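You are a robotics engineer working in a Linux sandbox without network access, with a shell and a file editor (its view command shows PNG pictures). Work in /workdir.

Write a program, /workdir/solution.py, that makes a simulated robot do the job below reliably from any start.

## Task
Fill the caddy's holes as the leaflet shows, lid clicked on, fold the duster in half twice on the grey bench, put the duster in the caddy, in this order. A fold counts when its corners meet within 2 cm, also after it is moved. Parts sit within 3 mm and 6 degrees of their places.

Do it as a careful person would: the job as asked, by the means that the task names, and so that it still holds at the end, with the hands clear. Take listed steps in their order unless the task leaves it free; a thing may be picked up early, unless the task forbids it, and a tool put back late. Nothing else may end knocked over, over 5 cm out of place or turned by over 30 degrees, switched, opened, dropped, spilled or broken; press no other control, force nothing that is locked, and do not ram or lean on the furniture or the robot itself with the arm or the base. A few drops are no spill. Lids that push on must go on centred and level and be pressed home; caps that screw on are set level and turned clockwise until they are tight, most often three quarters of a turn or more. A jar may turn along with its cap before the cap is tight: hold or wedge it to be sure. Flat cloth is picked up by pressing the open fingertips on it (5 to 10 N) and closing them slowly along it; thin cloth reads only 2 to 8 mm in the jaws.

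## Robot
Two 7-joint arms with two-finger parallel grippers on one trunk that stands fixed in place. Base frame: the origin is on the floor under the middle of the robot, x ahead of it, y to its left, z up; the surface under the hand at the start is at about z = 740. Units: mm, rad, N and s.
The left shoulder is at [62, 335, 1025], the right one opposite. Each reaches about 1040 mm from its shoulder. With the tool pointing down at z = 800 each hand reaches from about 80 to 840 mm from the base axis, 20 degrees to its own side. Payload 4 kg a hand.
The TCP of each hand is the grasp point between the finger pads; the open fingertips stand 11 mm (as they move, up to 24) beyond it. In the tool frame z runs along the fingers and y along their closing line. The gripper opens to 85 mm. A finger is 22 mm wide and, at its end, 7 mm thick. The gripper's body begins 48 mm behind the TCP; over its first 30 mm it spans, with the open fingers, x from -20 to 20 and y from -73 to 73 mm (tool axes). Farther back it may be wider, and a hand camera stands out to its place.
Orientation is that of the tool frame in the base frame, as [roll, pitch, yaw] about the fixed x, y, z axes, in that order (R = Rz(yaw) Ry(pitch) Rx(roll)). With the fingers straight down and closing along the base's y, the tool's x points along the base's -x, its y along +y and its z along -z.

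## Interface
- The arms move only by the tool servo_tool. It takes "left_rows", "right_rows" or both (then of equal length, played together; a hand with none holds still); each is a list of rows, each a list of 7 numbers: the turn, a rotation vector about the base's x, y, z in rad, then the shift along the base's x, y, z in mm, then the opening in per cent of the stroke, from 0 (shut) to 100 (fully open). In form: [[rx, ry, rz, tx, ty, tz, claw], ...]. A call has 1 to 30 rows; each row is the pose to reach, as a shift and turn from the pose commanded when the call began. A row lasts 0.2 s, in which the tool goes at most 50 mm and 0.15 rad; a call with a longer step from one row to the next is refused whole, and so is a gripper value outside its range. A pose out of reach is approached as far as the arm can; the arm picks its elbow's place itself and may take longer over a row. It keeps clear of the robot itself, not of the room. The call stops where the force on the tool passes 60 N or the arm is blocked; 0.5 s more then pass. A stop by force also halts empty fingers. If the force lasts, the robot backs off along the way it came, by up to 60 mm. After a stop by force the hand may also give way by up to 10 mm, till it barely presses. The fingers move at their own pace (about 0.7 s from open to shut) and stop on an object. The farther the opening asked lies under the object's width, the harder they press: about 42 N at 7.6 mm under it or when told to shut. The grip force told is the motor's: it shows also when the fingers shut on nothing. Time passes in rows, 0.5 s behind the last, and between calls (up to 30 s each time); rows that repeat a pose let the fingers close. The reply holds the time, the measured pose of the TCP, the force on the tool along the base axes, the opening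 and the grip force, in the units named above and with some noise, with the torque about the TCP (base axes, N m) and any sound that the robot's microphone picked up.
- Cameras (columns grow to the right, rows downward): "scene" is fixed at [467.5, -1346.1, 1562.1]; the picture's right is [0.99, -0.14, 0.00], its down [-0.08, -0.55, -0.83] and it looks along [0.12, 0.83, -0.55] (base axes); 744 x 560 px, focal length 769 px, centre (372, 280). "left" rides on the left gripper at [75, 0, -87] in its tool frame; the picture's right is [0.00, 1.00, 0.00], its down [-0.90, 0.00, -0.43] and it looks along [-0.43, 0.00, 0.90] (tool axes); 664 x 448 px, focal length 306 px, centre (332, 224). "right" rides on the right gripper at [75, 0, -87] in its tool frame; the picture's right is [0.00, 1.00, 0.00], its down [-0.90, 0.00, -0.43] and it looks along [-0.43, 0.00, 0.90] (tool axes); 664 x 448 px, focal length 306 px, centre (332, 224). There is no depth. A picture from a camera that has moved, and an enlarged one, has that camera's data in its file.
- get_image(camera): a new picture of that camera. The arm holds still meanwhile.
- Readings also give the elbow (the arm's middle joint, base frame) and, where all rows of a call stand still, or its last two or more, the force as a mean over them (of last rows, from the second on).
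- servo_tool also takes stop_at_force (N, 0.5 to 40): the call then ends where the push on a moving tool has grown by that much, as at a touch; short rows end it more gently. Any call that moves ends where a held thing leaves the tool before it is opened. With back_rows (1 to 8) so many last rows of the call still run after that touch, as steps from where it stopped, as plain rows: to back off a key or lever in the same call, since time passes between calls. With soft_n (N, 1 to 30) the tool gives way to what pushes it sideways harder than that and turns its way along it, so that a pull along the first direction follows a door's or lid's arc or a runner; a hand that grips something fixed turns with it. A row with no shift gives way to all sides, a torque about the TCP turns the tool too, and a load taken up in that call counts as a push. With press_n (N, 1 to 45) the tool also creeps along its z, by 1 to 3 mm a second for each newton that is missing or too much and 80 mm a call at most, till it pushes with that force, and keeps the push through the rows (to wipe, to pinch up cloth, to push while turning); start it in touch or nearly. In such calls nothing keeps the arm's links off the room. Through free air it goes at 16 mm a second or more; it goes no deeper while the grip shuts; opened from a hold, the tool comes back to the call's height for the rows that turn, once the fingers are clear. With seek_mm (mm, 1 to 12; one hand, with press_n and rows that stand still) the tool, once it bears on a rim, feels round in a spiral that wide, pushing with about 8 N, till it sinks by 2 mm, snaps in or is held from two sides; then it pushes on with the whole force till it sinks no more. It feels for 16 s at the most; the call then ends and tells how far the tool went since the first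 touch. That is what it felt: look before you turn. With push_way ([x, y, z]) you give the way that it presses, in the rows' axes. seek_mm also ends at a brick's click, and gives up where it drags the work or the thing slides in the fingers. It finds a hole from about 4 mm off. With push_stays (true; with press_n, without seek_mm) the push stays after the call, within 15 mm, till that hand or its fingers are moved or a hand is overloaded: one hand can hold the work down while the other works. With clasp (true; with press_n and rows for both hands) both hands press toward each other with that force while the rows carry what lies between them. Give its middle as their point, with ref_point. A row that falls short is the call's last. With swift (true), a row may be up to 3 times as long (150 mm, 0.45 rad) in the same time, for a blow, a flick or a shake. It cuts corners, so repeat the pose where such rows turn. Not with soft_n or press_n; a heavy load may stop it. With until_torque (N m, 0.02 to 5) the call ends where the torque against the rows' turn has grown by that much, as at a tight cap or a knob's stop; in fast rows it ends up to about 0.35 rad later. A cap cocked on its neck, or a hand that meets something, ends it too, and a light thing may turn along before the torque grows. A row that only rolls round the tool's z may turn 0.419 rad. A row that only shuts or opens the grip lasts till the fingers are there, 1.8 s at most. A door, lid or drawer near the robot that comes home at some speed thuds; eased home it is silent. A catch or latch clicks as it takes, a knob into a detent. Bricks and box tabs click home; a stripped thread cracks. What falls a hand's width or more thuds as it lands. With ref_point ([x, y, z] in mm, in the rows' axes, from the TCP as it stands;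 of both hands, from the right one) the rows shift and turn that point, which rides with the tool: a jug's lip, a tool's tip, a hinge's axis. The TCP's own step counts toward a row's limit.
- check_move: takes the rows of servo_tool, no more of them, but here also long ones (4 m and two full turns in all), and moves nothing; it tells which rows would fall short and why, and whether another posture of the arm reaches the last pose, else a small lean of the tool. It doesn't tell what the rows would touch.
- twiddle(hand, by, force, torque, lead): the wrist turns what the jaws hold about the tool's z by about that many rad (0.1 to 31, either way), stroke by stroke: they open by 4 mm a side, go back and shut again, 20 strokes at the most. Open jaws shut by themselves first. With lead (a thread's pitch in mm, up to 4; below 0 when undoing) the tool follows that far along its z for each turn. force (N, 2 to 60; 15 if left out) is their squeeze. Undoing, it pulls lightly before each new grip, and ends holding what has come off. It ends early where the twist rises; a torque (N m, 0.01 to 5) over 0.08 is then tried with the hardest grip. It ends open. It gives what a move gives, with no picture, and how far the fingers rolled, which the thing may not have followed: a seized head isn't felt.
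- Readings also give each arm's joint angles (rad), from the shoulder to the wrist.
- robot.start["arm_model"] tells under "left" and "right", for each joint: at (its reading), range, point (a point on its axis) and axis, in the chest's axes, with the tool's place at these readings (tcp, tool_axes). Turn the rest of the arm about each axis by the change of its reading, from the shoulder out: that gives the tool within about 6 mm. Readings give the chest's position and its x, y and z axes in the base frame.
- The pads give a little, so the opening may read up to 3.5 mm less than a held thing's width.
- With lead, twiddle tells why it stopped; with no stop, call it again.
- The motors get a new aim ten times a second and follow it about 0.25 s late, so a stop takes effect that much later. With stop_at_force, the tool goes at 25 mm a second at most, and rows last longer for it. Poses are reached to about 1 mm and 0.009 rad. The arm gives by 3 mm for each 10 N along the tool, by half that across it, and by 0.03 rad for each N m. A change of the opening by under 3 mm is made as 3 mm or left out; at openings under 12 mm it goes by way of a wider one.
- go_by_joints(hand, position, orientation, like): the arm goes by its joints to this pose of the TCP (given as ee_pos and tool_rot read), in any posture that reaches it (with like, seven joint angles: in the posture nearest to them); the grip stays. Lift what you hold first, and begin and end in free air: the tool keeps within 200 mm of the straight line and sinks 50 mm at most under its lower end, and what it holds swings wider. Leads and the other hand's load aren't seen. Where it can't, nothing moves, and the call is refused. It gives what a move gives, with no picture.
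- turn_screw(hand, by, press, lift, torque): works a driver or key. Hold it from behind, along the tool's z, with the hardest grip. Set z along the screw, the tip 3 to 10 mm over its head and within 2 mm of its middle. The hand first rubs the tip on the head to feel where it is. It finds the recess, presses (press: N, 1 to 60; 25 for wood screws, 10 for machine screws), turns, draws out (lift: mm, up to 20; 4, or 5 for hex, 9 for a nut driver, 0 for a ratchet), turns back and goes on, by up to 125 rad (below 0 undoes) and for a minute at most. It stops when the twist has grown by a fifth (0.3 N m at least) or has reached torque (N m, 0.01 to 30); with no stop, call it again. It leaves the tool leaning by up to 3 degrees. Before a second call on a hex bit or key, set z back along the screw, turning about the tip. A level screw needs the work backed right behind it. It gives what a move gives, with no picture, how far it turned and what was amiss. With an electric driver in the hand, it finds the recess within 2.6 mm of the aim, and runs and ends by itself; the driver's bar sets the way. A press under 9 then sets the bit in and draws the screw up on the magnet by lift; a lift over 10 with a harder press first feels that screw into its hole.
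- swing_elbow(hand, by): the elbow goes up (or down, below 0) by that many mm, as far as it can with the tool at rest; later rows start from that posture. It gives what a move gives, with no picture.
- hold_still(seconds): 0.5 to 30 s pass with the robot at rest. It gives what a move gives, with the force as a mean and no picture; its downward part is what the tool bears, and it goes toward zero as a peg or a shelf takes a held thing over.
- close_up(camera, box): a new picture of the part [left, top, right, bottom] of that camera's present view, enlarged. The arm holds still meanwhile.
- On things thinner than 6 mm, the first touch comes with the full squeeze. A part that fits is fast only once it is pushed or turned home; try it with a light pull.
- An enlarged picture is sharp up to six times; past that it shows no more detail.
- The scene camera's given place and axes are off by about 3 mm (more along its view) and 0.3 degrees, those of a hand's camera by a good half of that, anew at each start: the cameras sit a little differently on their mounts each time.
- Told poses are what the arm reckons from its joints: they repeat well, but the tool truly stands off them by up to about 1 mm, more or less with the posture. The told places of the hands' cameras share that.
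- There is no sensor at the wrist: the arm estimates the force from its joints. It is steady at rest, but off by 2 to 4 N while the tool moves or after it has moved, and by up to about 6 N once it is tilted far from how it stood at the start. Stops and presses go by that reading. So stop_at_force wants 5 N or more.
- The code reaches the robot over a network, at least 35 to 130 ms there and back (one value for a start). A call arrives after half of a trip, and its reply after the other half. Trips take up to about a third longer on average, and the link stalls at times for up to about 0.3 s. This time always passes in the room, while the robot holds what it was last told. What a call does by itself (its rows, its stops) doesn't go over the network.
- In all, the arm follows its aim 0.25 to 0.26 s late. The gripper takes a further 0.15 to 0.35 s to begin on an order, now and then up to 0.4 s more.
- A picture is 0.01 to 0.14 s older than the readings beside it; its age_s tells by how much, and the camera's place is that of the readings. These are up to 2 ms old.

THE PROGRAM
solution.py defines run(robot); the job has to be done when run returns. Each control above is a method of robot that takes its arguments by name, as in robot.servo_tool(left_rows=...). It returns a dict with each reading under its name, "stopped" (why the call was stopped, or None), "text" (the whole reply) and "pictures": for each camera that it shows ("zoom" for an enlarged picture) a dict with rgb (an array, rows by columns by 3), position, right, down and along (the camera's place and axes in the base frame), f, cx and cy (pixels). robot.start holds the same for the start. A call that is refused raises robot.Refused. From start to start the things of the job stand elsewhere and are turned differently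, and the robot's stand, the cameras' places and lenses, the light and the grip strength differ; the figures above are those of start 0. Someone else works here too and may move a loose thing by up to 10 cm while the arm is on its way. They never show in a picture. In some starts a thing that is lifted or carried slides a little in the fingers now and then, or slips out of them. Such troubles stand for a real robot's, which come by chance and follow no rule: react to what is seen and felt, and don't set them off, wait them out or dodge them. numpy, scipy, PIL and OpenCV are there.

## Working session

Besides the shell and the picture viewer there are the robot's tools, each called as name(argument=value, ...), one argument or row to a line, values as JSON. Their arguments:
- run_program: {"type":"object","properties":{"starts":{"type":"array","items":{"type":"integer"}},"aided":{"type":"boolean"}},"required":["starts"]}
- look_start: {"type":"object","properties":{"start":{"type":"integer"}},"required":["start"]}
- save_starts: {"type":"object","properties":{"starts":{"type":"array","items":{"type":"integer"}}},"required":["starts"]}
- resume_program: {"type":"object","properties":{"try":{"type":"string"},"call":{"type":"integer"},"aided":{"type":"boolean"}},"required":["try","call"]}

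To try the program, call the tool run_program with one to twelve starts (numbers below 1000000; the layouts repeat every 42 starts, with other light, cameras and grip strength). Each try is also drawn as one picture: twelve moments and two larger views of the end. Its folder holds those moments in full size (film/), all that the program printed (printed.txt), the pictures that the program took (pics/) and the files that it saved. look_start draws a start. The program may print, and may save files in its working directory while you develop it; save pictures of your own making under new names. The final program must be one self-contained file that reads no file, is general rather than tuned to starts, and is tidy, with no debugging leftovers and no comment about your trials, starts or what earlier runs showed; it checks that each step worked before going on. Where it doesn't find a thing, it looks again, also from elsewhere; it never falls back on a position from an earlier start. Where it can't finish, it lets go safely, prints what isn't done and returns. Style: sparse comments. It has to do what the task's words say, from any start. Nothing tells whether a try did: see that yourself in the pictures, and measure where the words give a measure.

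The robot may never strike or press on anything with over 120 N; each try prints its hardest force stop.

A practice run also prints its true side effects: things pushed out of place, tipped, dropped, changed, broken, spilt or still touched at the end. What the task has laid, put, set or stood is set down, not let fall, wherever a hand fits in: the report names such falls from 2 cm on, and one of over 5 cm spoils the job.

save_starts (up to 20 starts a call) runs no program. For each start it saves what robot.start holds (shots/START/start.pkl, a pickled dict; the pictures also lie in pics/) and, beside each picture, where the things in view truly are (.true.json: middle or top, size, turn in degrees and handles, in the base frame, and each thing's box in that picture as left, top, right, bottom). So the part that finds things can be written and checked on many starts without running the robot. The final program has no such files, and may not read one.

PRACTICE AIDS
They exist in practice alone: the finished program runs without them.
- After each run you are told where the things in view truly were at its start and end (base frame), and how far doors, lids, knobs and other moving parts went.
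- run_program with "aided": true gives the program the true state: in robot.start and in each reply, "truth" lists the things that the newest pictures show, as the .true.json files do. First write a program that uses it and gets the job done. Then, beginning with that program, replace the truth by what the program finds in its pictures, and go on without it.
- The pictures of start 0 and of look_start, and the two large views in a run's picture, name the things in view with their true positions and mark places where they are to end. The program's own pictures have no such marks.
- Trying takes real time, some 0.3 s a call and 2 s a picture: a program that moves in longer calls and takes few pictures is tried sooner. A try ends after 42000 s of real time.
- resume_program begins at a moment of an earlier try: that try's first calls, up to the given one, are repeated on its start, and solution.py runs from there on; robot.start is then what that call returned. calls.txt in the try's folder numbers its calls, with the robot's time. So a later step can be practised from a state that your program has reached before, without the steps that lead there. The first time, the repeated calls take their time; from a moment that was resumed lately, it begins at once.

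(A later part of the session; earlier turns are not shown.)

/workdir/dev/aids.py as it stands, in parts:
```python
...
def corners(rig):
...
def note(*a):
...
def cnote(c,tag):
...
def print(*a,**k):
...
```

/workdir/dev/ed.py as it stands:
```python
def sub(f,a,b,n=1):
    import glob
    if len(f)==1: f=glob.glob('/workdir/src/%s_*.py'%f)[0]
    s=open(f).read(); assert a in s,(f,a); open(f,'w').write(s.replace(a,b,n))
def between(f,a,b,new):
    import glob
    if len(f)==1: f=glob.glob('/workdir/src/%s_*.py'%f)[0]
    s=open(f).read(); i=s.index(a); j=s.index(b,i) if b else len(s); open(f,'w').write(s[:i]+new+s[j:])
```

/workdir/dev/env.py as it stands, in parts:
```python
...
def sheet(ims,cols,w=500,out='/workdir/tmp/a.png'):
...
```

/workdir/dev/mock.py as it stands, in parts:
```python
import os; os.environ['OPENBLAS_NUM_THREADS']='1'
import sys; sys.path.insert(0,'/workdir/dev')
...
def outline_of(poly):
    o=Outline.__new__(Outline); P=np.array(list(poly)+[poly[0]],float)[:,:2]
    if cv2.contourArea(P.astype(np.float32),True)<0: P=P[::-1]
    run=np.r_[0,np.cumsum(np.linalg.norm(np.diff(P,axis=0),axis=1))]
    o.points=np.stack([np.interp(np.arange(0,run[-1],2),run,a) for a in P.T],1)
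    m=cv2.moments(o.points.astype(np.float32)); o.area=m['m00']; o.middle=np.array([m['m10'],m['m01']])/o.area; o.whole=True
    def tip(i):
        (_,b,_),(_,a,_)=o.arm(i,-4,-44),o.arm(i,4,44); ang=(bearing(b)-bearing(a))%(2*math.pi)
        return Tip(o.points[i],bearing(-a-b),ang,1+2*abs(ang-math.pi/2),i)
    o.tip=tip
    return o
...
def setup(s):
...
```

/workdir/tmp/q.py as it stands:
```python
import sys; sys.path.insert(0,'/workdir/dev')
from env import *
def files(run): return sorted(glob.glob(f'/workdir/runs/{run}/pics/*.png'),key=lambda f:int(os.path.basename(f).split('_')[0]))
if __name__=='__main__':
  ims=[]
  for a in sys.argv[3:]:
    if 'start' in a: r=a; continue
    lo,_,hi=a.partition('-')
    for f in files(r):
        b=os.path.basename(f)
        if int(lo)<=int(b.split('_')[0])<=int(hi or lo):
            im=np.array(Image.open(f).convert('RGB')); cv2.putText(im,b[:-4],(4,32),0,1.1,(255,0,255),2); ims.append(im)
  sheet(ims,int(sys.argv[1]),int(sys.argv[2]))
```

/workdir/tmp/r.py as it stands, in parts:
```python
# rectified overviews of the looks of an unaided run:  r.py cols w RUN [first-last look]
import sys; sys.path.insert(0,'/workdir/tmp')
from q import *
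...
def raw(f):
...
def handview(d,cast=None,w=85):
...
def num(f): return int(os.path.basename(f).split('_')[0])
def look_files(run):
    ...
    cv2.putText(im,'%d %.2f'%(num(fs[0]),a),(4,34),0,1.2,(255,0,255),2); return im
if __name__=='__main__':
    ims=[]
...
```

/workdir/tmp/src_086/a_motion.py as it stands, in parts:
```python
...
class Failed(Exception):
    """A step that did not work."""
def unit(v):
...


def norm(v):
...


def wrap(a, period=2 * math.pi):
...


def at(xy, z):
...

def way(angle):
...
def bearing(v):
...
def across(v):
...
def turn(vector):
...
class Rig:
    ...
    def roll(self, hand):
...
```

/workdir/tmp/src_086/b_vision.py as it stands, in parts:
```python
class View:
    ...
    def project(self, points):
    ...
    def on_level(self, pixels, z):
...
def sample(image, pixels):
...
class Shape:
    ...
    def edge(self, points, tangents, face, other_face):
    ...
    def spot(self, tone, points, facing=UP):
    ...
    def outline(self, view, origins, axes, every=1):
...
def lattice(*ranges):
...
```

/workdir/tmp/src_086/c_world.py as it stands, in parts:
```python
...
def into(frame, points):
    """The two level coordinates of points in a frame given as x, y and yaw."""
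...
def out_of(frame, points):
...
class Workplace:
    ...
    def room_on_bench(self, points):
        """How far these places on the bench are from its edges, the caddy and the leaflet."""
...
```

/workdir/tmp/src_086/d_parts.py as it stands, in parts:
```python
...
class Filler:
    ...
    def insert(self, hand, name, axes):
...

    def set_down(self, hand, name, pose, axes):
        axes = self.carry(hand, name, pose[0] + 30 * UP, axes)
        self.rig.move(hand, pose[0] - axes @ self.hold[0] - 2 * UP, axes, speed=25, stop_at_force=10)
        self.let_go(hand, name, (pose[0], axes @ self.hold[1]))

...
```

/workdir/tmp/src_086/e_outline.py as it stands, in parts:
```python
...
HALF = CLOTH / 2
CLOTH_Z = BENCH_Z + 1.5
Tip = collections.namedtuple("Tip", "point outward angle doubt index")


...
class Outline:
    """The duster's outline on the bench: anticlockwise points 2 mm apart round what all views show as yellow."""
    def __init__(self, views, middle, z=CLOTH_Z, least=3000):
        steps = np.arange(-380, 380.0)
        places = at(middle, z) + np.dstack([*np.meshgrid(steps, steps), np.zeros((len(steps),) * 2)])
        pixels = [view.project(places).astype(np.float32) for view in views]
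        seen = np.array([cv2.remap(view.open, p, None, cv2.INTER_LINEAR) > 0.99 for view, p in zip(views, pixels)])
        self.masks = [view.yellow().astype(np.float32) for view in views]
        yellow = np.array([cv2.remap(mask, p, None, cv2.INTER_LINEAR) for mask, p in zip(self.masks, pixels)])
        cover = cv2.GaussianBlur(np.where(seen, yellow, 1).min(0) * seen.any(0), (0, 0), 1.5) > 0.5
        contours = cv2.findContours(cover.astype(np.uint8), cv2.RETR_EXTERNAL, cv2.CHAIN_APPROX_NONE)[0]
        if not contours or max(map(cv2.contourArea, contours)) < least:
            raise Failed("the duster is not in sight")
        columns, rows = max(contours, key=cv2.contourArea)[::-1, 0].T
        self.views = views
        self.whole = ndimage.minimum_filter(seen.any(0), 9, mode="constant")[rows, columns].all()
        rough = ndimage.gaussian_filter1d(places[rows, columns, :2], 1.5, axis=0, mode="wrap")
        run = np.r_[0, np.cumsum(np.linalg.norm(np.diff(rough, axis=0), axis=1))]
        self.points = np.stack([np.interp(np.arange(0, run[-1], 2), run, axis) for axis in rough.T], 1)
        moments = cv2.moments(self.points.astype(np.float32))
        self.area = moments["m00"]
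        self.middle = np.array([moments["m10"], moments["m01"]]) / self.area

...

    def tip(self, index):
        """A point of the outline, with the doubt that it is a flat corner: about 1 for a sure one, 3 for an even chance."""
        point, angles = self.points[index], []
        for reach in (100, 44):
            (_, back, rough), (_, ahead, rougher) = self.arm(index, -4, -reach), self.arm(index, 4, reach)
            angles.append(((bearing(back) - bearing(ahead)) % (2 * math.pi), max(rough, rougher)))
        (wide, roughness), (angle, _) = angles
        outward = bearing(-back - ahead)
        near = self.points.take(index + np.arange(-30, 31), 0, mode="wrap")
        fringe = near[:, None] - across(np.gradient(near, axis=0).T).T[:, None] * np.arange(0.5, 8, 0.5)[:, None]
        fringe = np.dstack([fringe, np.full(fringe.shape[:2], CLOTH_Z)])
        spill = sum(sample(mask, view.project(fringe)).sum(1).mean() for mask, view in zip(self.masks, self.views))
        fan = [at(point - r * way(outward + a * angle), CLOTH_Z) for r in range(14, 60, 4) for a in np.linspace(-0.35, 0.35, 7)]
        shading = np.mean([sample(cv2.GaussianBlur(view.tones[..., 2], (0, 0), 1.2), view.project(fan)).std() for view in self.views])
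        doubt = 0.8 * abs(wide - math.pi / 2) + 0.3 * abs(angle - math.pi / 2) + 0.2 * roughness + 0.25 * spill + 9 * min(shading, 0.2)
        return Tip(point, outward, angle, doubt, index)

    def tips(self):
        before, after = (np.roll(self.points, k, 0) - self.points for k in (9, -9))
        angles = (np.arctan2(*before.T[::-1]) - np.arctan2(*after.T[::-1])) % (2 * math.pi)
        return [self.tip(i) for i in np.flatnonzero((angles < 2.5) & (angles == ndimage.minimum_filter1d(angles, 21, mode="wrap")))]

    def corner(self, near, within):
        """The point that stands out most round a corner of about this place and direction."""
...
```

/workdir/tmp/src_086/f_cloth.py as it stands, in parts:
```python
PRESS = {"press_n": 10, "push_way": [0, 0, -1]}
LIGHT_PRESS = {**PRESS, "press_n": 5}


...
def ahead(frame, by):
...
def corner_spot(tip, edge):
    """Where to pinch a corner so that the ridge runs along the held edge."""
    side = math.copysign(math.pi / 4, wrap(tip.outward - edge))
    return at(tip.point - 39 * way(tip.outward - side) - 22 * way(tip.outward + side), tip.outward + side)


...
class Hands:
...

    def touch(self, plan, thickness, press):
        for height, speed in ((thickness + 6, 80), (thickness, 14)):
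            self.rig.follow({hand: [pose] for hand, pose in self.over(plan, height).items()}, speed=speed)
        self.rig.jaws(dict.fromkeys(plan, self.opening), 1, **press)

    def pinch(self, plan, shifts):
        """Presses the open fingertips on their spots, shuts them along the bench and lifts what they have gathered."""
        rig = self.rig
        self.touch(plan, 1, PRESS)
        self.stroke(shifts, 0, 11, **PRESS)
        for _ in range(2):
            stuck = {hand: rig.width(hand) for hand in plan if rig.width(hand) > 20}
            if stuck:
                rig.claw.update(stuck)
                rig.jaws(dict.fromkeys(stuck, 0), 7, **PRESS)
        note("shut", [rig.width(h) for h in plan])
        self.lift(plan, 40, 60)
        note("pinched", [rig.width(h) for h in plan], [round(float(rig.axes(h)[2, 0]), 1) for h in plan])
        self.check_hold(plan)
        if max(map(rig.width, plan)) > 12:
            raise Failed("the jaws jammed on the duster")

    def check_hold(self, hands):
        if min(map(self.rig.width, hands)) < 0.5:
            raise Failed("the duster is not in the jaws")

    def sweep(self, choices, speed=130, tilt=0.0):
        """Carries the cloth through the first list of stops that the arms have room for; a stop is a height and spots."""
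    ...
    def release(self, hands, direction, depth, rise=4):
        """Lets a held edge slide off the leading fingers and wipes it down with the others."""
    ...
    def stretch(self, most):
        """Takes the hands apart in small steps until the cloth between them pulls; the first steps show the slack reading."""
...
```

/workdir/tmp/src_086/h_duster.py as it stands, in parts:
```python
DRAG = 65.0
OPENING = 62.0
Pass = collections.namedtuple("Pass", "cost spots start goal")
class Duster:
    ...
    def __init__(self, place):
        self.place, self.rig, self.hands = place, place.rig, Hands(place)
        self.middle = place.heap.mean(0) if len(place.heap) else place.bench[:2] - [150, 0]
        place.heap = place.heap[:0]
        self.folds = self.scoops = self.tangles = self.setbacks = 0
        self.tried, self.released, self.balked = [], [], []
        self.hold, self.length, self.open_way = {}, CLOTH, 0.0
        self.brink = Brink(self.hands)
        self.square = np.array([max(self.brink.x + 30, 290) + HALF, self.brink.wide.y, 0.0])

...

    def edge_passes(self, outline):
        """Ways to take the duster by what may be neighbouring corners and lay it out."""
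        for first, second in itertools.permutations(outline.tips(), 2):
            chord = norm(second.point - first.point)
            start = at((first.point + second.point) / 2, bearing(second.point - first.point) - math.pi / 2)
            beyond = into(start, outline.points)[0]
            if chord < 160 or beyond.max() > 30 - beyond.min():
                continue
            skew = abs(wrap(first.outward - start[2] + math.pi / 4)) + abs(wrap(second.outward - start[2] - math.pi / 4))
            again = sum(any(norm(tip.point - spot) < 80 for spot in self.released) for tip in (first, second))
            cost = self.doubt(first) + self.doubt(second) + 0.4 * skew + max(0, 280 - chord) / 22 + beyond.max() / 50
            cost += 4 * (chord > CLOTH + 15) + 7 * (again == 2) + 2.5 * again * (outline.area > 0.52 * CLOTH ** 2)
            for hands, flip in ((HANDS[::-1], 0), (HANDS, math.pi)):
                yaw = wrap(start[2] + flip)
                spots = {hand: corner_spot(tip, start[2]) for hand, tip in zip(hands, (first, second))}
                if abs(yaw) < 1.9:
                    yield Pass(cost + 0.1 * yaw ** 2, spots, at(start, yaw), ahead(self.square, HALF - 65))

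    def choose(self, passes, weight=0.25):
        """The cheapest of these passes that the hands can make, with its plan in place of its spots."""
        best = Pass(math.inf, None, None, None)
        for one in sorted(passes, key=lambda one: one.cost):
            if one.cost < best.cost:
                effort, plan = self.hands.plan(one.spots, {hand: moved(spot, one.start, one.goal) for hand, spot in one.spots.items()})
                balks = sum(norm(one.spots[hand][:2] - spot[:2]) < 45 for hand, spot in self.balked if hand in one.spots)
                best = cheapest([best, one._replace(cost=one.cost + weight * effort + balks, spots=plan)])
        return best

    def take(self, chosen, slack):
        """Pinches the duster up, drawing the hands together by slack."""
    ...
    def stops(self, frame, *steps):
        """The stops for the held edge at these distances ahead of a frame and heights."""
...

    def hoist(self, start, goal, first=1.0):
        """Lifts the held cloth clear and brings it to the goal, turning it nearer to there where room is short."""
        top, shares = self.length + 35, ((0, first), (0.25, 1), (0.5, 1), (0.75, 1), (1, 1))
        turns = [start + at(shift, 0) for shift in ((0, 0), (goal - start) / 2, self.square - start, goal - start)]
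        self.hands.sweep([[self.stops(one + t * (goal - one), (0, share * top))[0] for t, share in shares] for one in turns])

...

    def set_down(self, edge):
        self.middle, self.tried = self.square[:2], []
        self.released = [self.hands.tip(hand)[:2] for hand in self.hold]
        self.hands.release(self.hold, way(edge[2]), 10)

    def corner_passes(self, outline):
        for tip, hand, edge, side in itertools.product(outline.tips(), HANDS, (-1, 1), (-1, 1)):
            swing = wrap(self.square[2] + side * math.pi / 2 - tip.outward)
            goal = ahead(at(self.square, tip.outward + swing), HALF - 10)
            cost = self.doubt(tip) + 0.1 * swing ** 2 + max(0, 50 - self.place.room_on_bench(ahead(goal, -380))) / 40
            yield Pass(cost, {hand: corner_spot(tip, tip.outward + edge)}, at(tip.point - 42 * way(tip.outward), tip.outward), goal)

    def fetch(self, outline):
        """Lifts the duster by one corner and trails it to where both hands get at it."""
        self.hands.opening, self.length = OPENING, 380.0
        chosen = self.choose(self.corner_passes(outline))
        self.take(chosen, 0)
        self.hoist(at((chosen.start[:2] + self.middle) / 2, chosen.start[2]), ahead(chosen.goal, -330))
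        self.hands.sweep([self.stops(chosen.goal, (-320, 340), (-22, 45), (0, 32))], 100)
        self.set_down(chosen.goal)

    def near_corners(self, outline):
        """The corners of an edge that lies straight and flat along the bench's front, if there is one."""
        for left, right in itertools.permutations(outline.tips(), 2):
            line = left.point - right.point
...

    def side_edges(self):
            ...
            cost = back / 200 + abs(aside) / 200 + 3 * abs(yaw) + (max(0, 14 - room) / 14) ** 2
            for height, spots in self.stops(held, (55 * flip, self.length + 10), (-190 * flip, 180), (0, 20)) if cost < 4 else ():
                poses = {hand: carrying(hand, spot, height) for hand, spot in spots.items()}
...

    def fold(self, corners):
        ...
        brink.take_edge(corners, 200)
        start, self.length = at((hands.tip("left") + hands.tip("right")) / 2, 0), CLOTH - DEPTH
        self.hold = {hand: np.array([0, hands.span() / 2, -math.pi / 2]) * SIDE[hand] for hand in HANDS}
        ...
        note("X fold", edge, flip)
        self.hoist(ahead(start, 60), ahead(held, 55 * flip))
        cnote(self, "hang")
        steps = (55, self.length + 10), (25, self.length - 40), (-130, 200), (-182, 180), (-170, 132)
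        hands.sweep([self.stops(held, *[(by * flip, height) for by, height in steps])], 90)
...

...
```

```bash
cd /workdir; python3 - <<'EOF'
import sys; sys.path.insert(0,'dev')
from ed import *
sub('e','''        self.views = views
''','''        self.views, self.lights = views, [cv2.GaussianBlur(view.tones[..., 2], (0, 0), 1.2) for view in views]
''')
between('e','    def tip(self, index):','    def tips(self):','''    def spill(self, index):
        """How far the views show the cloth beyond the outline round a point: little where its edge lies on the bench."""
        near = self.points.take(index + np.arange(-30, 31), 0, mode="wrap")
        fringe = near[:, None] - across(np.gradient(near, axis=0).T).T[:, None] * np.arange(0.5, 8, 0.5)[:, None]
        fringe = np.dstack([fringe, np.full(fringe.shape[:2], CLOTH_Z)])
        return sum(sample(mask, view.project(fringe)).sum(1).mean() for mask, view in zip(self.masks, self.views))

    def shading(self, patch):
        """How uneven the light is on the cloth at these places."""
        return min(np.mean([sample(light, view.project(patch)).std() for light, view in zip(self.lights, self.views)]), 0.2)

    def tip(self, index):
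        """A point of the outline, with the doubt that it is a flat corner: about 1 for a sure one, 3 for an even chance."""
        point, angles = self.points[index], []
        for reach in (100, 44):
            (_, back, rough), (_, ahead, rougher) = self.arm(index, -4, -reach), self.arm(index, 4, reach)
            angles.append(((bearing(back) - bearing(ahead)) % (2 * math.pi), max(rough, rougher)))
        (wide, roughness), (angle, _) = angles
        outward = bearing(-back - ahead)
        fan = [at(point - r * way(outward + a * angle), CLOTH_Z) for r in range(14, 60, 4) for a in np.linspace(-0.35, 0.35, 7)]
        doubt = 0.8 * abs(wide - math.pi / 2) + 0.3 * abs(angle - math.pi / 2) + 0.2 * roughness
        return Tip(point, outward, doubt + 0.25 * self.spill(index) + 9 * self.shading(fan), index)

    def hem(self, corner, side):
        """Points on the straight stretch after or before a corner, with the doubt that they are on a flat single edge."""
        for length in range(100, 280, 14):
            if self.arm(corner.index, 4 * side, (length + 50) * side)[2] > 2.5 + length / 80:
                return
            index = corner.index + side * length // 2
            point, along, roughness = self.arm(index, -30, 30)
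            outward = bearing(along) - math.pi / 2
            patch = out_of(at(point, outward), lattice(np.arange(-68, -7, 4), np.arange(-20, 21, 5), [CLOTH_Z]))
            yield Tip(point, outward, 0.3 * roughness + 0.25 * self.spill(index) + 9 * self.shading(patch), index)

''')
sub('e','"point outward angle doubt index"','"point outward doubt index"')
EOF
grep -n '\.angle' src/*.py; sed -i 's/return Tip(o.points\[i\],bearing(-a-b),ang,/return Tip(o.points[i],bearing(-a-b),/; s/    o.tip=tip/    o.tip=tip; o.spill=lambda i:1; o.shading=lambda p:.03/' dev/mock.py
cat > tmp/y1.py <<'EOF'
import os; os.environ['OPENBLAS_NUM_THREADS']='1'
import sys; sys.path.insert(0,'/workdir/tmp')
from r import *
def load_look(fs):
    W=[handview(raw(f)) for f in fs[:2]]; V=[handview(raw(f),w.cast) for f,w in zip(fs[2:],W)]
    c=V[0].on_level(V[0].size/2,742); return Outline(W,c[:2]),V
def canvas(o,V,r=210,n=560):
    c=o.middle
    s=np.linspace(r,-r,n); P=at(c,742)+np.dstack([*np.meshgrid(s,s,indexing='ij'),np.zeros((n,n))])
    im=cv2.remap(V[0].rgb,V[0].project(P).astype(np.float32),None,cv2.INTER_CUBIC)
    return im,lambda q:(int(n/2-(q[1]-c[1])*n/2/r),int(n/2-(q[0]-c[0])*n/2/r))
def one(fs):
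    o,V=load_look(fs); im,f=canvas(o,V)
    for t in o.tips():
        cv2.circle(im,f(t.point),4,(255,0,0),-1); cv2.putText(im,'%.1f'%t.doubt,f(t.point+18*way(t.outward)+[-5,14]),0,.8,(200,0,0),2)
        if t.doubt<2.6:
            for side in(1,-1):
                for k,h in enumerate(list(o.hem(t,side))[::-1]):
                    cv2.circle(im,f(h.point),3,(0,0,255),-1)
                    if k%3==0: cv2.putText(im,'%.1f'%h.doubt,f(h.point-(14+(side+1)*9)*way(h.outward)+[-4,10]),0,.6,(0,0,255),2)
    cv2.putText(im,'%d'%num(fs[0]),(4,34),0,1.2,(255,0,255),2); return im
def select(args):
    out=[]
    for a in args:
        if 'start' in a: L=look_files(a); continue
        lo,_,hi=a.partition('-'); out+=[f for f in L if int(lo)<=num(f[0])<=int(hi or lo)]
    return out
if __name__=='__main__':
    import multiprocessing as mp
    sheet(mp.Pool(2).map(one,select(sys.argv[3:])),int(sys.argv[1]),int(sys.argv[2]))
EOF
python3 tmp/y1.py 5 360 086_start100 292 412 580 809 832 856 942 086_start101 506 586 968 1039 1065 1090 086_start104 338 415 464 696 770 814 1063
```

```text
(no output)
```

View /workdir/tmp/a.png

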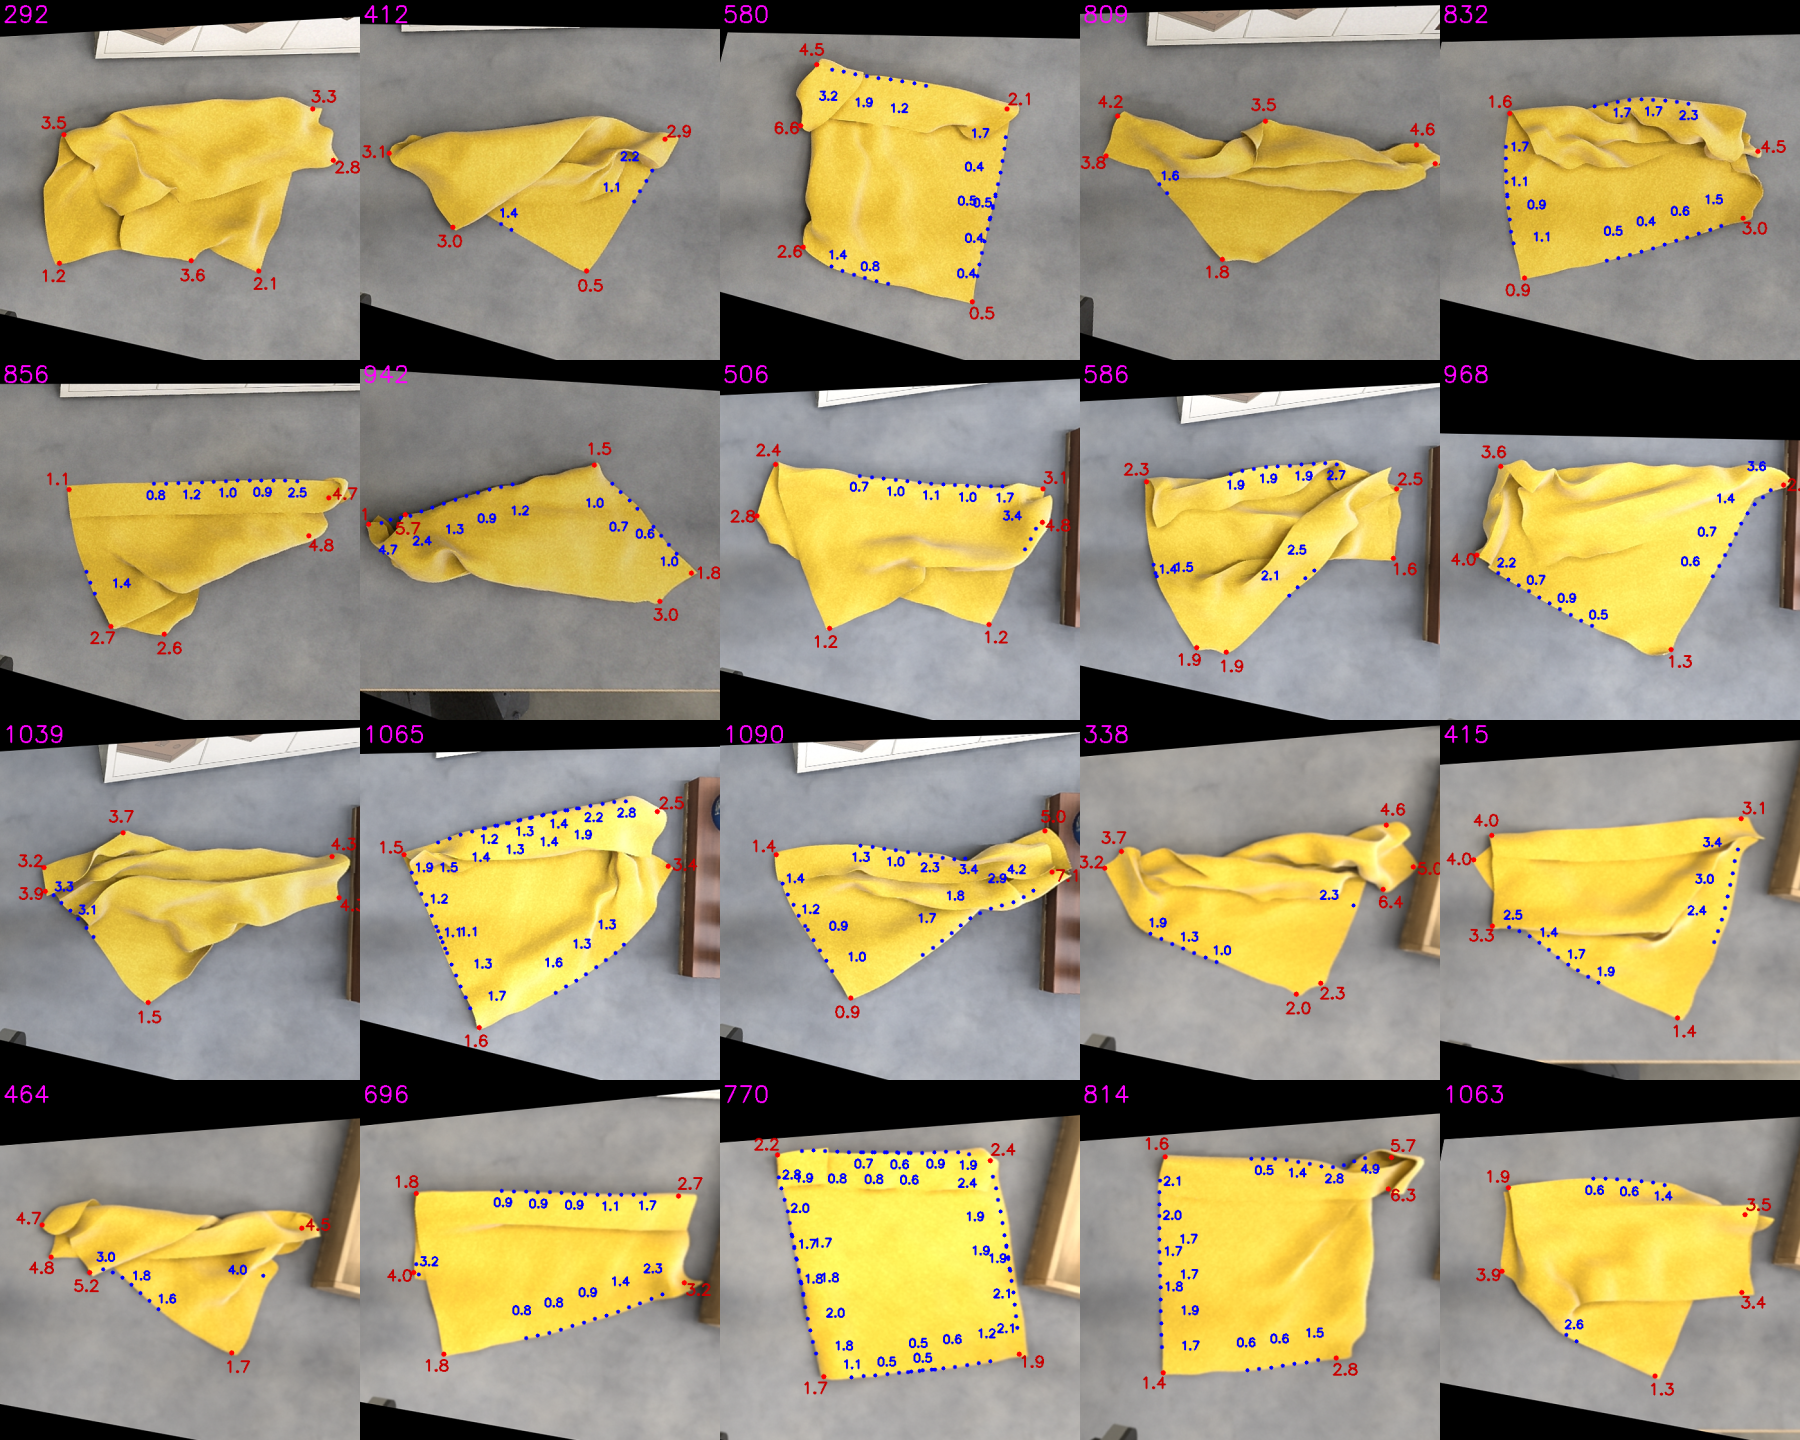

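```bash
cd /workdir; python3 - <<'EOF'
import sys; sys.path.insert(0,'tmp')
from y1 import *
for r,lo,hi in (('086_start100',970,1000),('086_start101',657,682),('086_start104',624,648),('086_start104',882,950),('086_start104',1096,1160)):
    print(r,[os.path.basename(f)[:-4] for f in files(r) if lo<=num(f)<=hi])
EOF
python3 tmp/q.py 4 440 086_start100 970-999 086_start101 657-680 086_start104 389 1106 1130-1160
```

```text
086_start100 ['982_zoom', '983_zoom', '991_zoom', '992_zoom']
086_start101 ['669_zoom', '670_zoom', '677_zoom', '678_zoom']
086_start104 ['635_zoom', '636_zoom', '643_zoom', '644_zoom']
086_start104 ['893_zoom', '894_zoom', '902_zoom', '903_zoom', '921_left', '922_right', '923_zoom', '924_zoom', '936_zoom', '937_zoom', '944_zoom', '945_zoom']
086_start104 ['1106_zoom', '1107_zoom', '1124_left', '1125_right', '1126_zoom', '1127_zoom', '1139_zoom', '1140_zoom', '1148_zoom', '1149_zoom']
```

View /workdir/tmp/a.png

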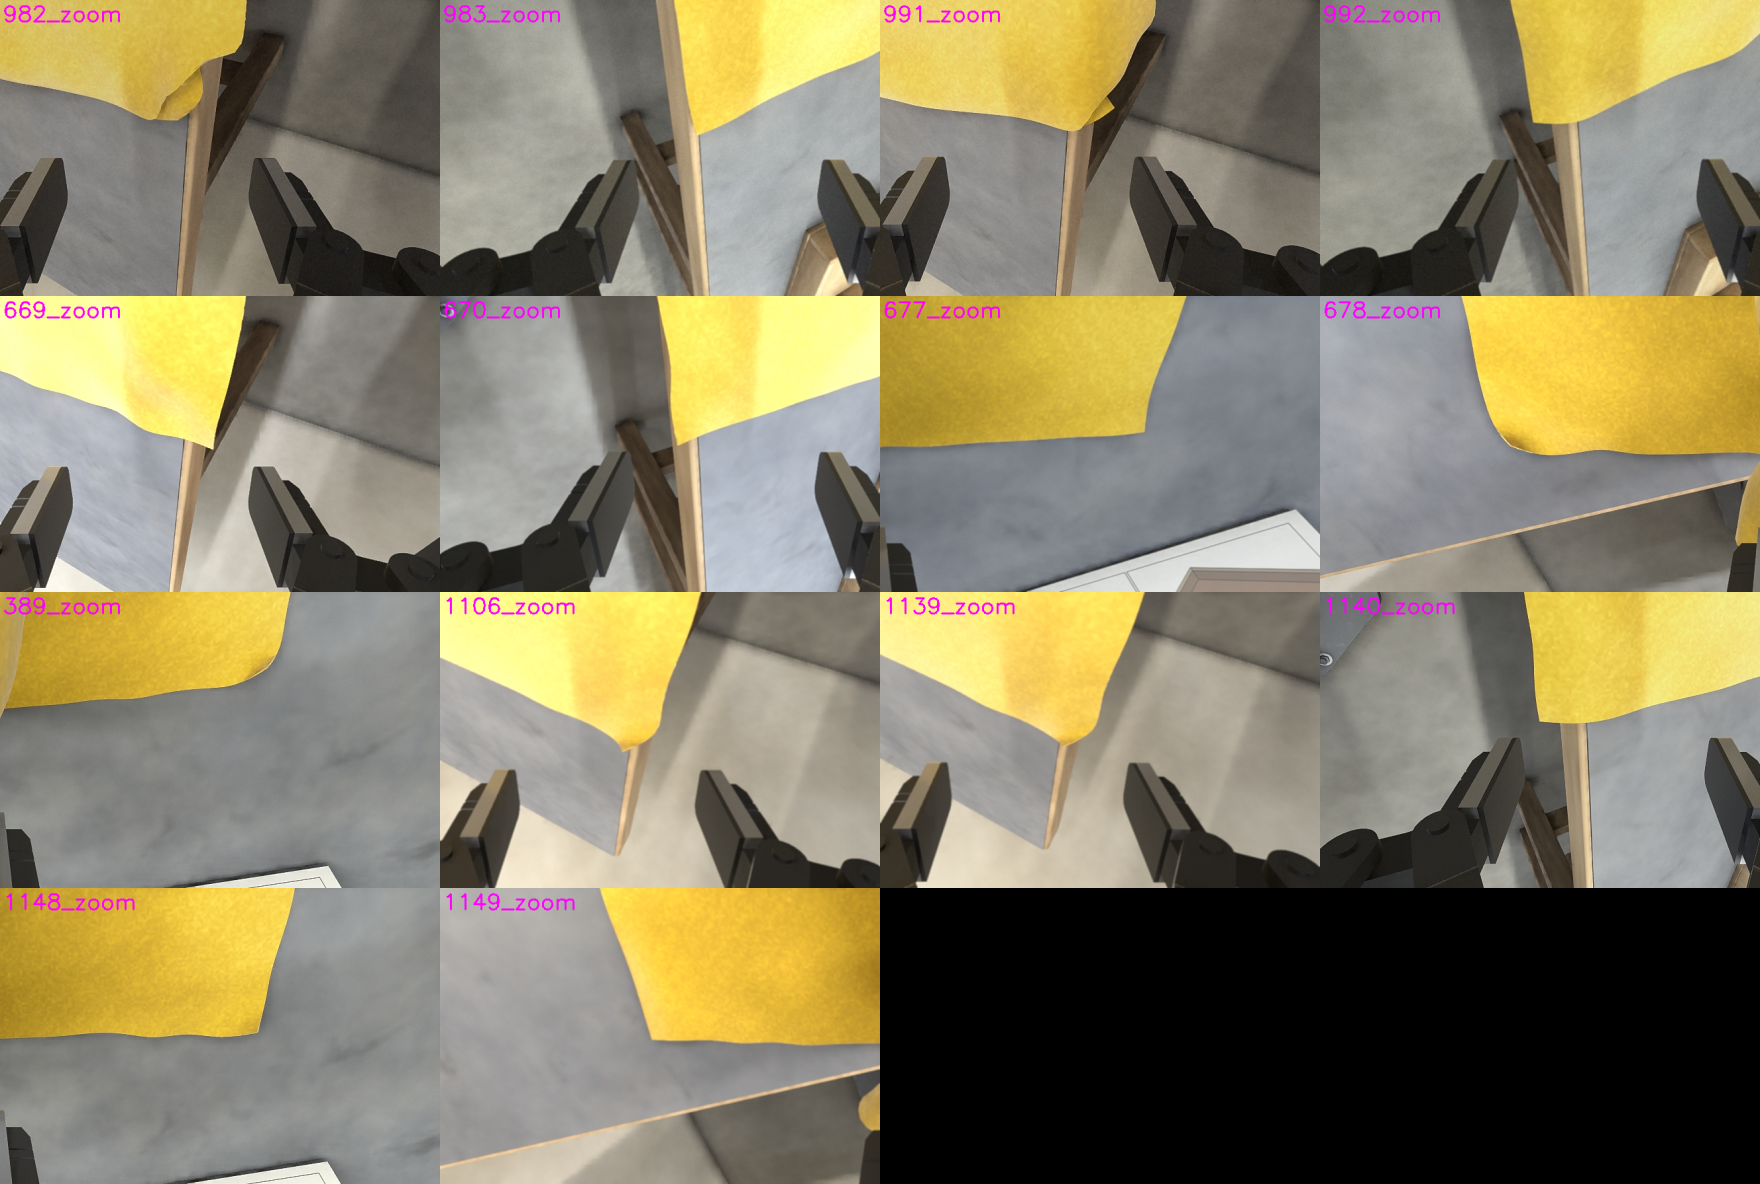

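```bash
cd /workdir; python3 - <<'EOF'
import sys; sys.path.insert(0,'dev')
from ed import *
between('e','    def hem(self, corner, side):','    def tips(self):','''    def patch(self, spot):
        """The places that open fingers sweep as they shut on a spot."""
        return out_of(spot, lattice(np.arange(-32, 33, 4), np.arange(-20, 21, 5), [CLOTH_Z]))

    def hems(self):
        """Points on straight stretches of the outline, with the doubt that they are on a flat single edge."""
        for index in range(0, len(self.points), 8):
            if self.arm(index, -44, 44)[2] < 2.5:
                point, along, roughness = self.arm(index, -30, 30)
                outward = bearing(along) - math.pi / 2
                shading = self.shading(self.patch(at(point - 39 * way(outward), outward)))
                yield Tip(point, outward, 0.5 + 0.3 * roughness + 0.25 * self.spill(index) + 12 * shading, index)

    def is_straight(self, first, second):
        """Whether the outline runs straight from one of its points on to another."""
        between = np.roll(self.points, -first.index, 0)[:(second.index - first.index) % len(self.points)] - first.point
        chord = second.point - first.point
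        return len(between) < 0.56 * norm(chord) and np.abs(between @ across(unit(chord))).max(initial=0) < 4 + norm(chord) / 22

    def depth(self, point):
        return cv2.pointPolygonTest(self.points.astype(np.float32), tuple(map(float, point[:2])), True)

''')
sub('f','- 22 * way(tip.outward + side)','- 30 * way(tip.outward + side)')
sub('f','''        self.check_hold(plan)
        if max(map(rig.width, plan)) > 12:
            raise Failed("the jaws jammed on the duster")
''','''        self.check_hold(plan)
''')
EOF
grep -n "def at\b\|def at(\|def way\|def across\|def leaning\|def tool_axes\|def lattice\|def wrap" -A4 src/a_motion.py | head -70; cat tmp/m1.py; cat tmp/m2.py
```

```text
39:def wrap(a, period=2 * math.pi):
40-    return (a + period / 2) % period - period / 2
41-
42-
43:def at(xy, z):
44-    return np.array([xy[0], xy[1], z], float)
45-
46-
47:def way(angle):
48-    return np.array([math.cos(angle), math.sin(angle)])
49-
50-
51-def bearing(v):
--
55:def across(v):
56-    return np.array([-v[1], v[0]])
57-
58-
59-def turn(vector):
--
63:def tool_axes(heading, pitch=0.0):
64-    """Fingers down with the camera towards heading; pitch swings the fingertips that way."""
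65-    c, s, cp, sp = math.cos(heading), math.sin(heading), math.cos(pitch), math.sin(pitch)
66-    return np.array([[c * cp, s, c * sp], [s * cp, -c, s * sp], [sp, 0.0, -cp]])
67-
--
69:def leaning(heading, lean):
70-    """Like tool_axes, with the fingertips swung along the level vector lean by its length."""
71-    return turn([lean[1], -lean[0], 0.0]) @ tool_axes(heading)
72-
73-
import sys; sys.path.insert(0,'/workdir/dev')
from mock import *
import time
env.dev_held=lambda *a:None
BX=[0]
class FO:
    def __init__(s,p): s.points=np.array([[BX[0]-24,p[1]+k] for k in range(-60,60,4)])
    def corner(s,c,w): return c[:2]
def one(s):
    t0=time.time(); p,d=setup(s); stage='lay'; t1=time.time()-t0; b=d.brink; r=p.rig.robot; W=[]
    BX[0]=b.x; b.sight=lambda h,p,*a:FO(p)
    def nx(): W.append(r.worst); r.worst=0; d.hands.go({hand: d.lookout(hand, d.middle) for hand in HANDS}, STROKE)
    try:
        o=outline_of(rect(d.square,156,156)); d.middle=d.square[:2]; nx(); d.lay_out(o); stage='fold1'; nx()
        d.fold(d.near_corners(o)); stage='fold2'; nx()
        d.fold_again({h:d.middle+[-156,78*SIDE[h]] for h in HANDS},312); stage='stow'; nx()
        b.sight=lambda h,p,*a:FO(p); d.stow(np.array([b.x+165,b.narrow.y+78*np.sign(d.open_way),d.open_way])); stage='ok'; nx()
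    except Failed as e: stage+=' '+str(e)+' '+' | '.join([l for l in LOG if 'FAULT' in l or 'ROUTE' in l][-2:])
    X=[l[7:] for l in LOG if l.startswith('X')][1:]
    L=lambda l:'%.1f y%d t%.2f s%s'%(l.cost,l.y,l.tilt,','.join('%.2f'%a[1,2] for a in l.upright.values()))
    return '%d E%d y%d %s %s w%s'%(s,b.x,b.narrow.y,X,stage,np.array(W[1:]))+''.join('@  '+l for l in LOG if l.startswith('HARD') and len(sys.argv)>1)
if __name__=='__main__':
    import multiprocessing as mp
    for r in mp.Pool(2).imap(one,[int(a) for a in sys.argv[1:]] or range(42)): print('\n'.join(' '.join(l.split())[:260] for l in r.split('@')))
import sys; sys.path.insert(0,'/workdir/dev')
from mock import *
from m1 import FO
def one(s):
    p,d=setup(s); rng=np.random.default_rng(s); out=[]
    R=Outline; p.picture=lambda h:__import__('types').SimpleNamespace(without=lambda x:0); p.rig.peer=lambda *a:0
    for k in range(4):
        LOG.clear(); f=d.square+[*rng.normal(0,12,2),k*math.pi/2+rng.normal(0,.15)]
        o=outline_of(rect(f,150,150)); T=o.tips(); dd=rng.choice([1,2.3])
        T=[t._replace(doubt=dd if into(f,t.point)[0]>0 else 5) for t in T]; o.tips=lambda:T; env.Outline=FO
        def look(z=0): d.hands.go({h:d.lookout(h,d.square[:2]) for h in HANDS},STROKE); return o
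        d.look=look; d.middle=d.square[:2]; d.released=[]; d.tried=[]; d.balked=[]
        try: d.fold(); look()
        except Failed as e:
            out.append('\n  %d %.0f %s %s'%(k,dd,e,' | '.join(l for l in LOG if 'FAULT' in l)[-130:])); p.rig.robot=Mock(); p.rig.state=dict(p.rig.robot.start)
        env.Outline=R
    return s,''.join(out)
if __name__=='__main__':
    import multiprocessing as mp
    for s,r in mp.Pool(2).imap(one,[int(a) for a in sys.argv[1:]] or range(42)):
        if r: print(s,r.replace('  ',' '))
```

```bash
cd /workdir; python3 - <<'EOF'
import sys; sys.path.insert(0,'dev')
from ed import *
between('h','    def edge_passes(self, outline):','    def choose(self','''    def passes(self, cost, first, second):
        """The ways to lay the duster out from pinches at two spots."""
        for hands, flip in ((HANDS[::-1], 0), (HANDS, math.pi)):
            start = at((first + second) / 2, wrap(bearing(second - first) - math.pi / 2 + flip))
            if abs(start[2]) < 1.9:
                yield Pass(cost + 0.1 * start[2] ** 2, dict(zip(hands, (first, second))), start, ahead(self.square, HALF - 32))

    def corner_pairs(self, outline, tips):
        """Passes that take the duster by what may be neighbouring corners."""
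        for first, second in itertools.permutations(tips, 2):
            chord = norm(second.point - first.point)
            edge = at((first.point + second.point) / 2, bearing(second.point - first.point) - math.pi / 2)
            beyond = into(edge, outline.points)[0]
            if chord < 160 or beyond.max() > 30 - beyond.min():
                continue
            skew = abs(wrap(first.outward - edge[2] + math.pi / 4)) + abs(wrap(second.outward - edge[2] - math.pi / 4))
            again = sum(any(norm(tip.point - spot) < 80 for spot in self.released[::10]) for tip in (first, second))
            cost = self.doubt(first) + self.doubt(second) + 0.4 * skew + max(0, 280 - chord) / 22 + beyond.max() / 50
            cost += 4 * (chord > CLOTH + 15) + 7 * (again == 2) + 2.5 * again * (outline.area > 0.52 * CLOTH ** 2)
            yield from self.passes(cost, corner_spot(first, edge[2]), corner_spot(second, edge[2]))

    def hem_pairs(self, outline, tips):
        """Passes that take the duster at two places of a straight stretch of its hem."""
        hems = [hem for hem in outline.hems() if all(norm(hem.point - spot) < 60 for spot in self.released)]
        grips = [(self.doubt(hem), hem, ahead(at(hem.point, hem.outward), -RIDGE)) for hem in hems]
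        for tip in tips:
            thick = max(outline.spill(tip.index + 30 * side) for side in (1, -1))
            again = any(norm(tip.point - spot) < 80 for spot in self.released)
            grips.append((self.doubt(tip) + 0.2 * max(0, thick - 2.5) + 2 * again, tip, None))
        found = []
        for (doubt, first, one), (more, second, other) in itertools.permutations(grips, 2):
            if (one is not None or other is not None) and outline.is_straight(first, second):
                outward = bearing(second.point - first.point) - math.pi / 2
                one, other = (corner_spot(tip, outward) if spot is None else spot for tip, spot in ((first, one), (second, other)))
                span = norm((other - one)[:2])
                found += self.passes(doubt + more + 0.5 + max(0, 240 - span) / 70, one, other) if span > 75 else []
        return sorted(found, key=lambda one: one.cost)[:24]

    def top_pairs(self, outline):
        """Passes that take the upper layer of a tangle at two smooth places."""
        spots = [spot for spot in at(outline.middle, 0) + lattice(*[np.arange(-192, 193, 16)] * 2, np.arange(4) * math.pi / 4)
                 if all(outline.depth(ahead(spot, by)) > 18 for by in (-32, 32))]
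        grips = sorted(((10 * outline.shading(outline.patch(spot)), spot) for spot in spots), key=lambda grip: grip[0])
        grips = list({tuple(np.round(spot[:2] / 40)): (doubt, spot) for doubt, spot in grips[::-1]}.values())
        found = []
        for (doubt, one), (more, other) in itertools.combinations(grips, 2):
            span = norm((other - one)[:2])
            found += self.passes(TOP_COST + doubt + more + max(0, 240 - span) / 70, one, other) if span > 110 else []
        return sorted(found, key=lambda one: one.cost)[:12]

''')
between('h','    def hoist(self','    def set_down(self','''    def hoist(self, start, goal, top, first=1.0):
        """Lifts the held cloth clear and brings it to the goal, turning it nearer to there where room is short."""
        shares = (0, first), (0.25, 1), (0.5, 1), (0.75, 1), (1, 1)
        turns = [start + at(shift, 0) for shift in ((0, 0), (goal - start) / 2, self.square - start, goal - start)]
        self.hands.sweep([[self.stops(one + t * (goal - one), (0, share * top))[0] for t, share in shares] for one in turns])

    def trails(self, edge, span, length):
        """Lists of stops that lay the held edge down, with the hands so far apart, or else aside and closer."""
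        line = self.hold["left"][:2] - self.hold["right"][:2]
        steps = (-TRAIL, length + 8), (80 - TRAIL, 0.86 * length), (-22, 45), (0, 32)
        for width, back, aside in itertools.product((span, min(span, 260), min(span, 200)), (0, 45), (0, 40, -40)):
            wider = turn(edge[2] * UP) @ at((width - norm(line)) / 2 * unit(line), 0)
            yield [(height, {hand: spot + SIDE[hand] * wider for hand, spot in spots.items()})
                   for height, spots in self.stops(edge + [-back, aside, 0], *steps)]

    def lay_out(self, outline, tips=None):
        """Takes the duster up with both hands, takes up the slack between them and trails it onto the bench."""
        hands = self.hands
        hands.opening = OPENING
        self.tangles = self.tangles + 1 if outline.area < 0.42 * CLOTH ** 2 else 0
        if tips:
            passes = self.corner_pairs(outline, tips)
        else:
            passes = dev_passes(self, outline)
        chosen = self.choose(passes)
        if chosen.cost > 18 or self.tangles % 6 == 5 and chosen.cost > 8:
            return self.fetch(outline.tips())
        self.take(chosen, 6)
        self.released = []
        length = CLOTH - OPENING - 8 + np.interp(chosen.cost, (4, 8), (0, 60))
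        span = hands.span()
        with contextlib.suppress(Slipped):
            self.hoist(at((chosen.start[:2] + self.middle) / 2, chosen.start[2]), ahead(chosen.goal, -TRAIL), length + 35, 0.6)
            span = hands.stretch(380)
        note("span", span)
        cnote(self, "hanging")
        with contextlib.suppress(Slipped):
            hands.sweep(self.trails(chosen.goal, span, length), 100)
        self.set_down(chosen.goal)

''')
between('h','    def set_down(self','    def near_corners(self','''    def set_down(self, edge):
        ends = [self.hands.tip(hand)[:2] for hand in self.hold]
        self.middle, self.tried, self.released = self.square[:2], [], np.linspace(ends[0], ends[-1], 11)
        self.hands.release(self.hold, way(edge[2]), 10)

    def single_passes(self, tips):
        for tip, hand, edge, side in itertools.product(tips, HANDS, (-1, 1), (-1, 1)):
            swing = wrap(self.square[2] + side * math.pi / 2 - tip.outward)
            goal = ahead(at(self.square, tip.outward + swing), HALF - 10)
            cost = self.doubt(tip) + 0.1 * swing ** 2 + max(0, 50 - self.place.room_on_bench(ahead(goal, -380))) / 40
            yield Pass(cost, {hand: corner_spot(tip, tip.outward + edge)}, at(tip.point - 42 * way(tip.outward), tip.outward), goal)

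    def fetch(self, tips):
        """Lifts the duster by one of these corners and trails it to where both hands get at it."""
        self.hands.opening = OPENING
        chosen = self.choose(self.single_passes(tips))
        self.take(chosen, 0)
        self.hoist(at((chosen.start[:2] + self.middle) / 2, chosen.start[2]), ahead(chosen.goal, -330), 415)
        self.hands.sweep([self.stops(chosen.goal, (-320, 340), (-22, 45), (0, 32))], 100)
        self.set_down(chosen.goal)

''')
sub('h','DRAG = 65.0\n','TRAIL = 307.0\nTOP_COST = 7.0\n')
sub('h','self.hold, self.length, self.open_way = {}, CLOTH, 0.0','self.hold, self.open_way = {}, 0.0')
sub('h','(55 * flip, self.length + 10)','(55 * flip, CLOTH - 6)')
sub('h','start, self.length = at((hands.tip("left") + hands.tip("right")) / 2, 0), CLOTH - DEPTH','start = at((hands.tip("left") + hands.tip("right")) / 2, 0)')
sub('h','ahead(held, 55 * flip))','ahead(held, 55 * flip), CLOTH + 19)')
sub('h','(55, self.length + 10), (25, self.length - 40)','(55, CLOTH - 6), (25, CLOTH - 56)')
sub('f','LIGHT_PRESS = {**PRESS, "press_n": 5}\n','''RIDGE = 39.0


class Slipped(Failed):
    pass
''')
sub('f','tip.point - 39 * way','tip.point - RIDGE * way')
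sub('f','raise Failed("the duster is not in the jaws")','raise Slipped("the duster is not in the jaws")')
sub('g','LIGHT_PRESS','PRESS',9)
sub('g','hands.touch(plan, 4, PRESS)','hands.touch(plan, 4)')
sub('f','def touch(self, plan, thickness, press):','def touch(self, plan, thickness):')
sub('f','1, **press)','1, **PRESS)')
sub('f','self.touch(plan, 1, PRESS)','self.touch(plan, 1)')
sub('f','RIDGE = 39.0\n','')
sub('e','CLOTH_Z = BENCH_Z + 1.5\n','CLOTH_Z = BENCH_Z + 1.5\nRIDGE = 39.0\n')
sub('e','point - 39 * way','point - RIDGE * way')
EOF
cat >> dev/aids.py <<'EOF'
def dev_passes(d,o):
    T=o.tips(); d.kinds={'C':list(d.corner_pairs(o,T)),'H':d.hem_pairs(o,T),'T':d.top_pairs(o)}
    note('KINDS',*['%s %.1f'%(k,min([p.cost for p in v],default=99)) for k,v in d.kinds.items()])
    return sum(d.kinds.values(),[])
EOF
grep -n "self.length\|DRAG" src/*.py; cat > tmp/y2.py <<'EOF'
import sys; sys.path.insert(0,'/workdir/tmp'); sys.path.insert(0,'/workdir/dev')
from mock import setup
from y1 import *
import time
D={}
def one(fs):
    s=int(fs[0].split('start')[1].split('/')[0])
    if s not in D: D[s]=setup(s)[1]
    d=D[s]; o,V=load_look(fs); im,f=canvas(o,V); d.hands.opening=OPENING
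    far=o.points[o.points[:,0]>o.points[:,0].max()-60]; x=o.points[:,0].max()-25
    d.released=np.linspace([x,far[:,1].max()-30],[x,far[:,1].min()+30],11) if num(fs[0])>165 else []
    t=time.time(); dev_passes(d,o)
    for i,(k,col) in enumerate(zip('CHT',((255,0,0),(0,0,255),(0,130,0)))):
        c=d.choose(d.kinds[k])
        if c.spots is None: continue
        cv2.putText(im,'%s%.1f'%(k,c.cost),(150+i*130,34),0,1.1,col,2)
        for sp,_ in c.spots.values(): cv2.line(im,f(ahead(sp,-31)),f(ahead(sp,31)),col,5-i)
    cv2.putText(im,'%d'%num(fs[0]),(4,34),0,1.2,(255,0,255),2); cv2.putText(im,'%.1fs'%(time.time()-t),(4,540),0,1,(255,255,255),2); return im
if __name__=='__main__':
    import multiprocessing as mp
    sheet(mp.Pool(2).map(one,select(sys.argv[3:])),int(sys.argv[1]),int(sys.argv[2]))
EOF
python3 tmp/y2.py 6 300 086_start100 145 412 531 580 809 832 856 942 086_start101 506 586 823 897 968 1039 1065 1090 086_start104 159 338 415 464 696 770 814 1063
```

```text
(no output)
```

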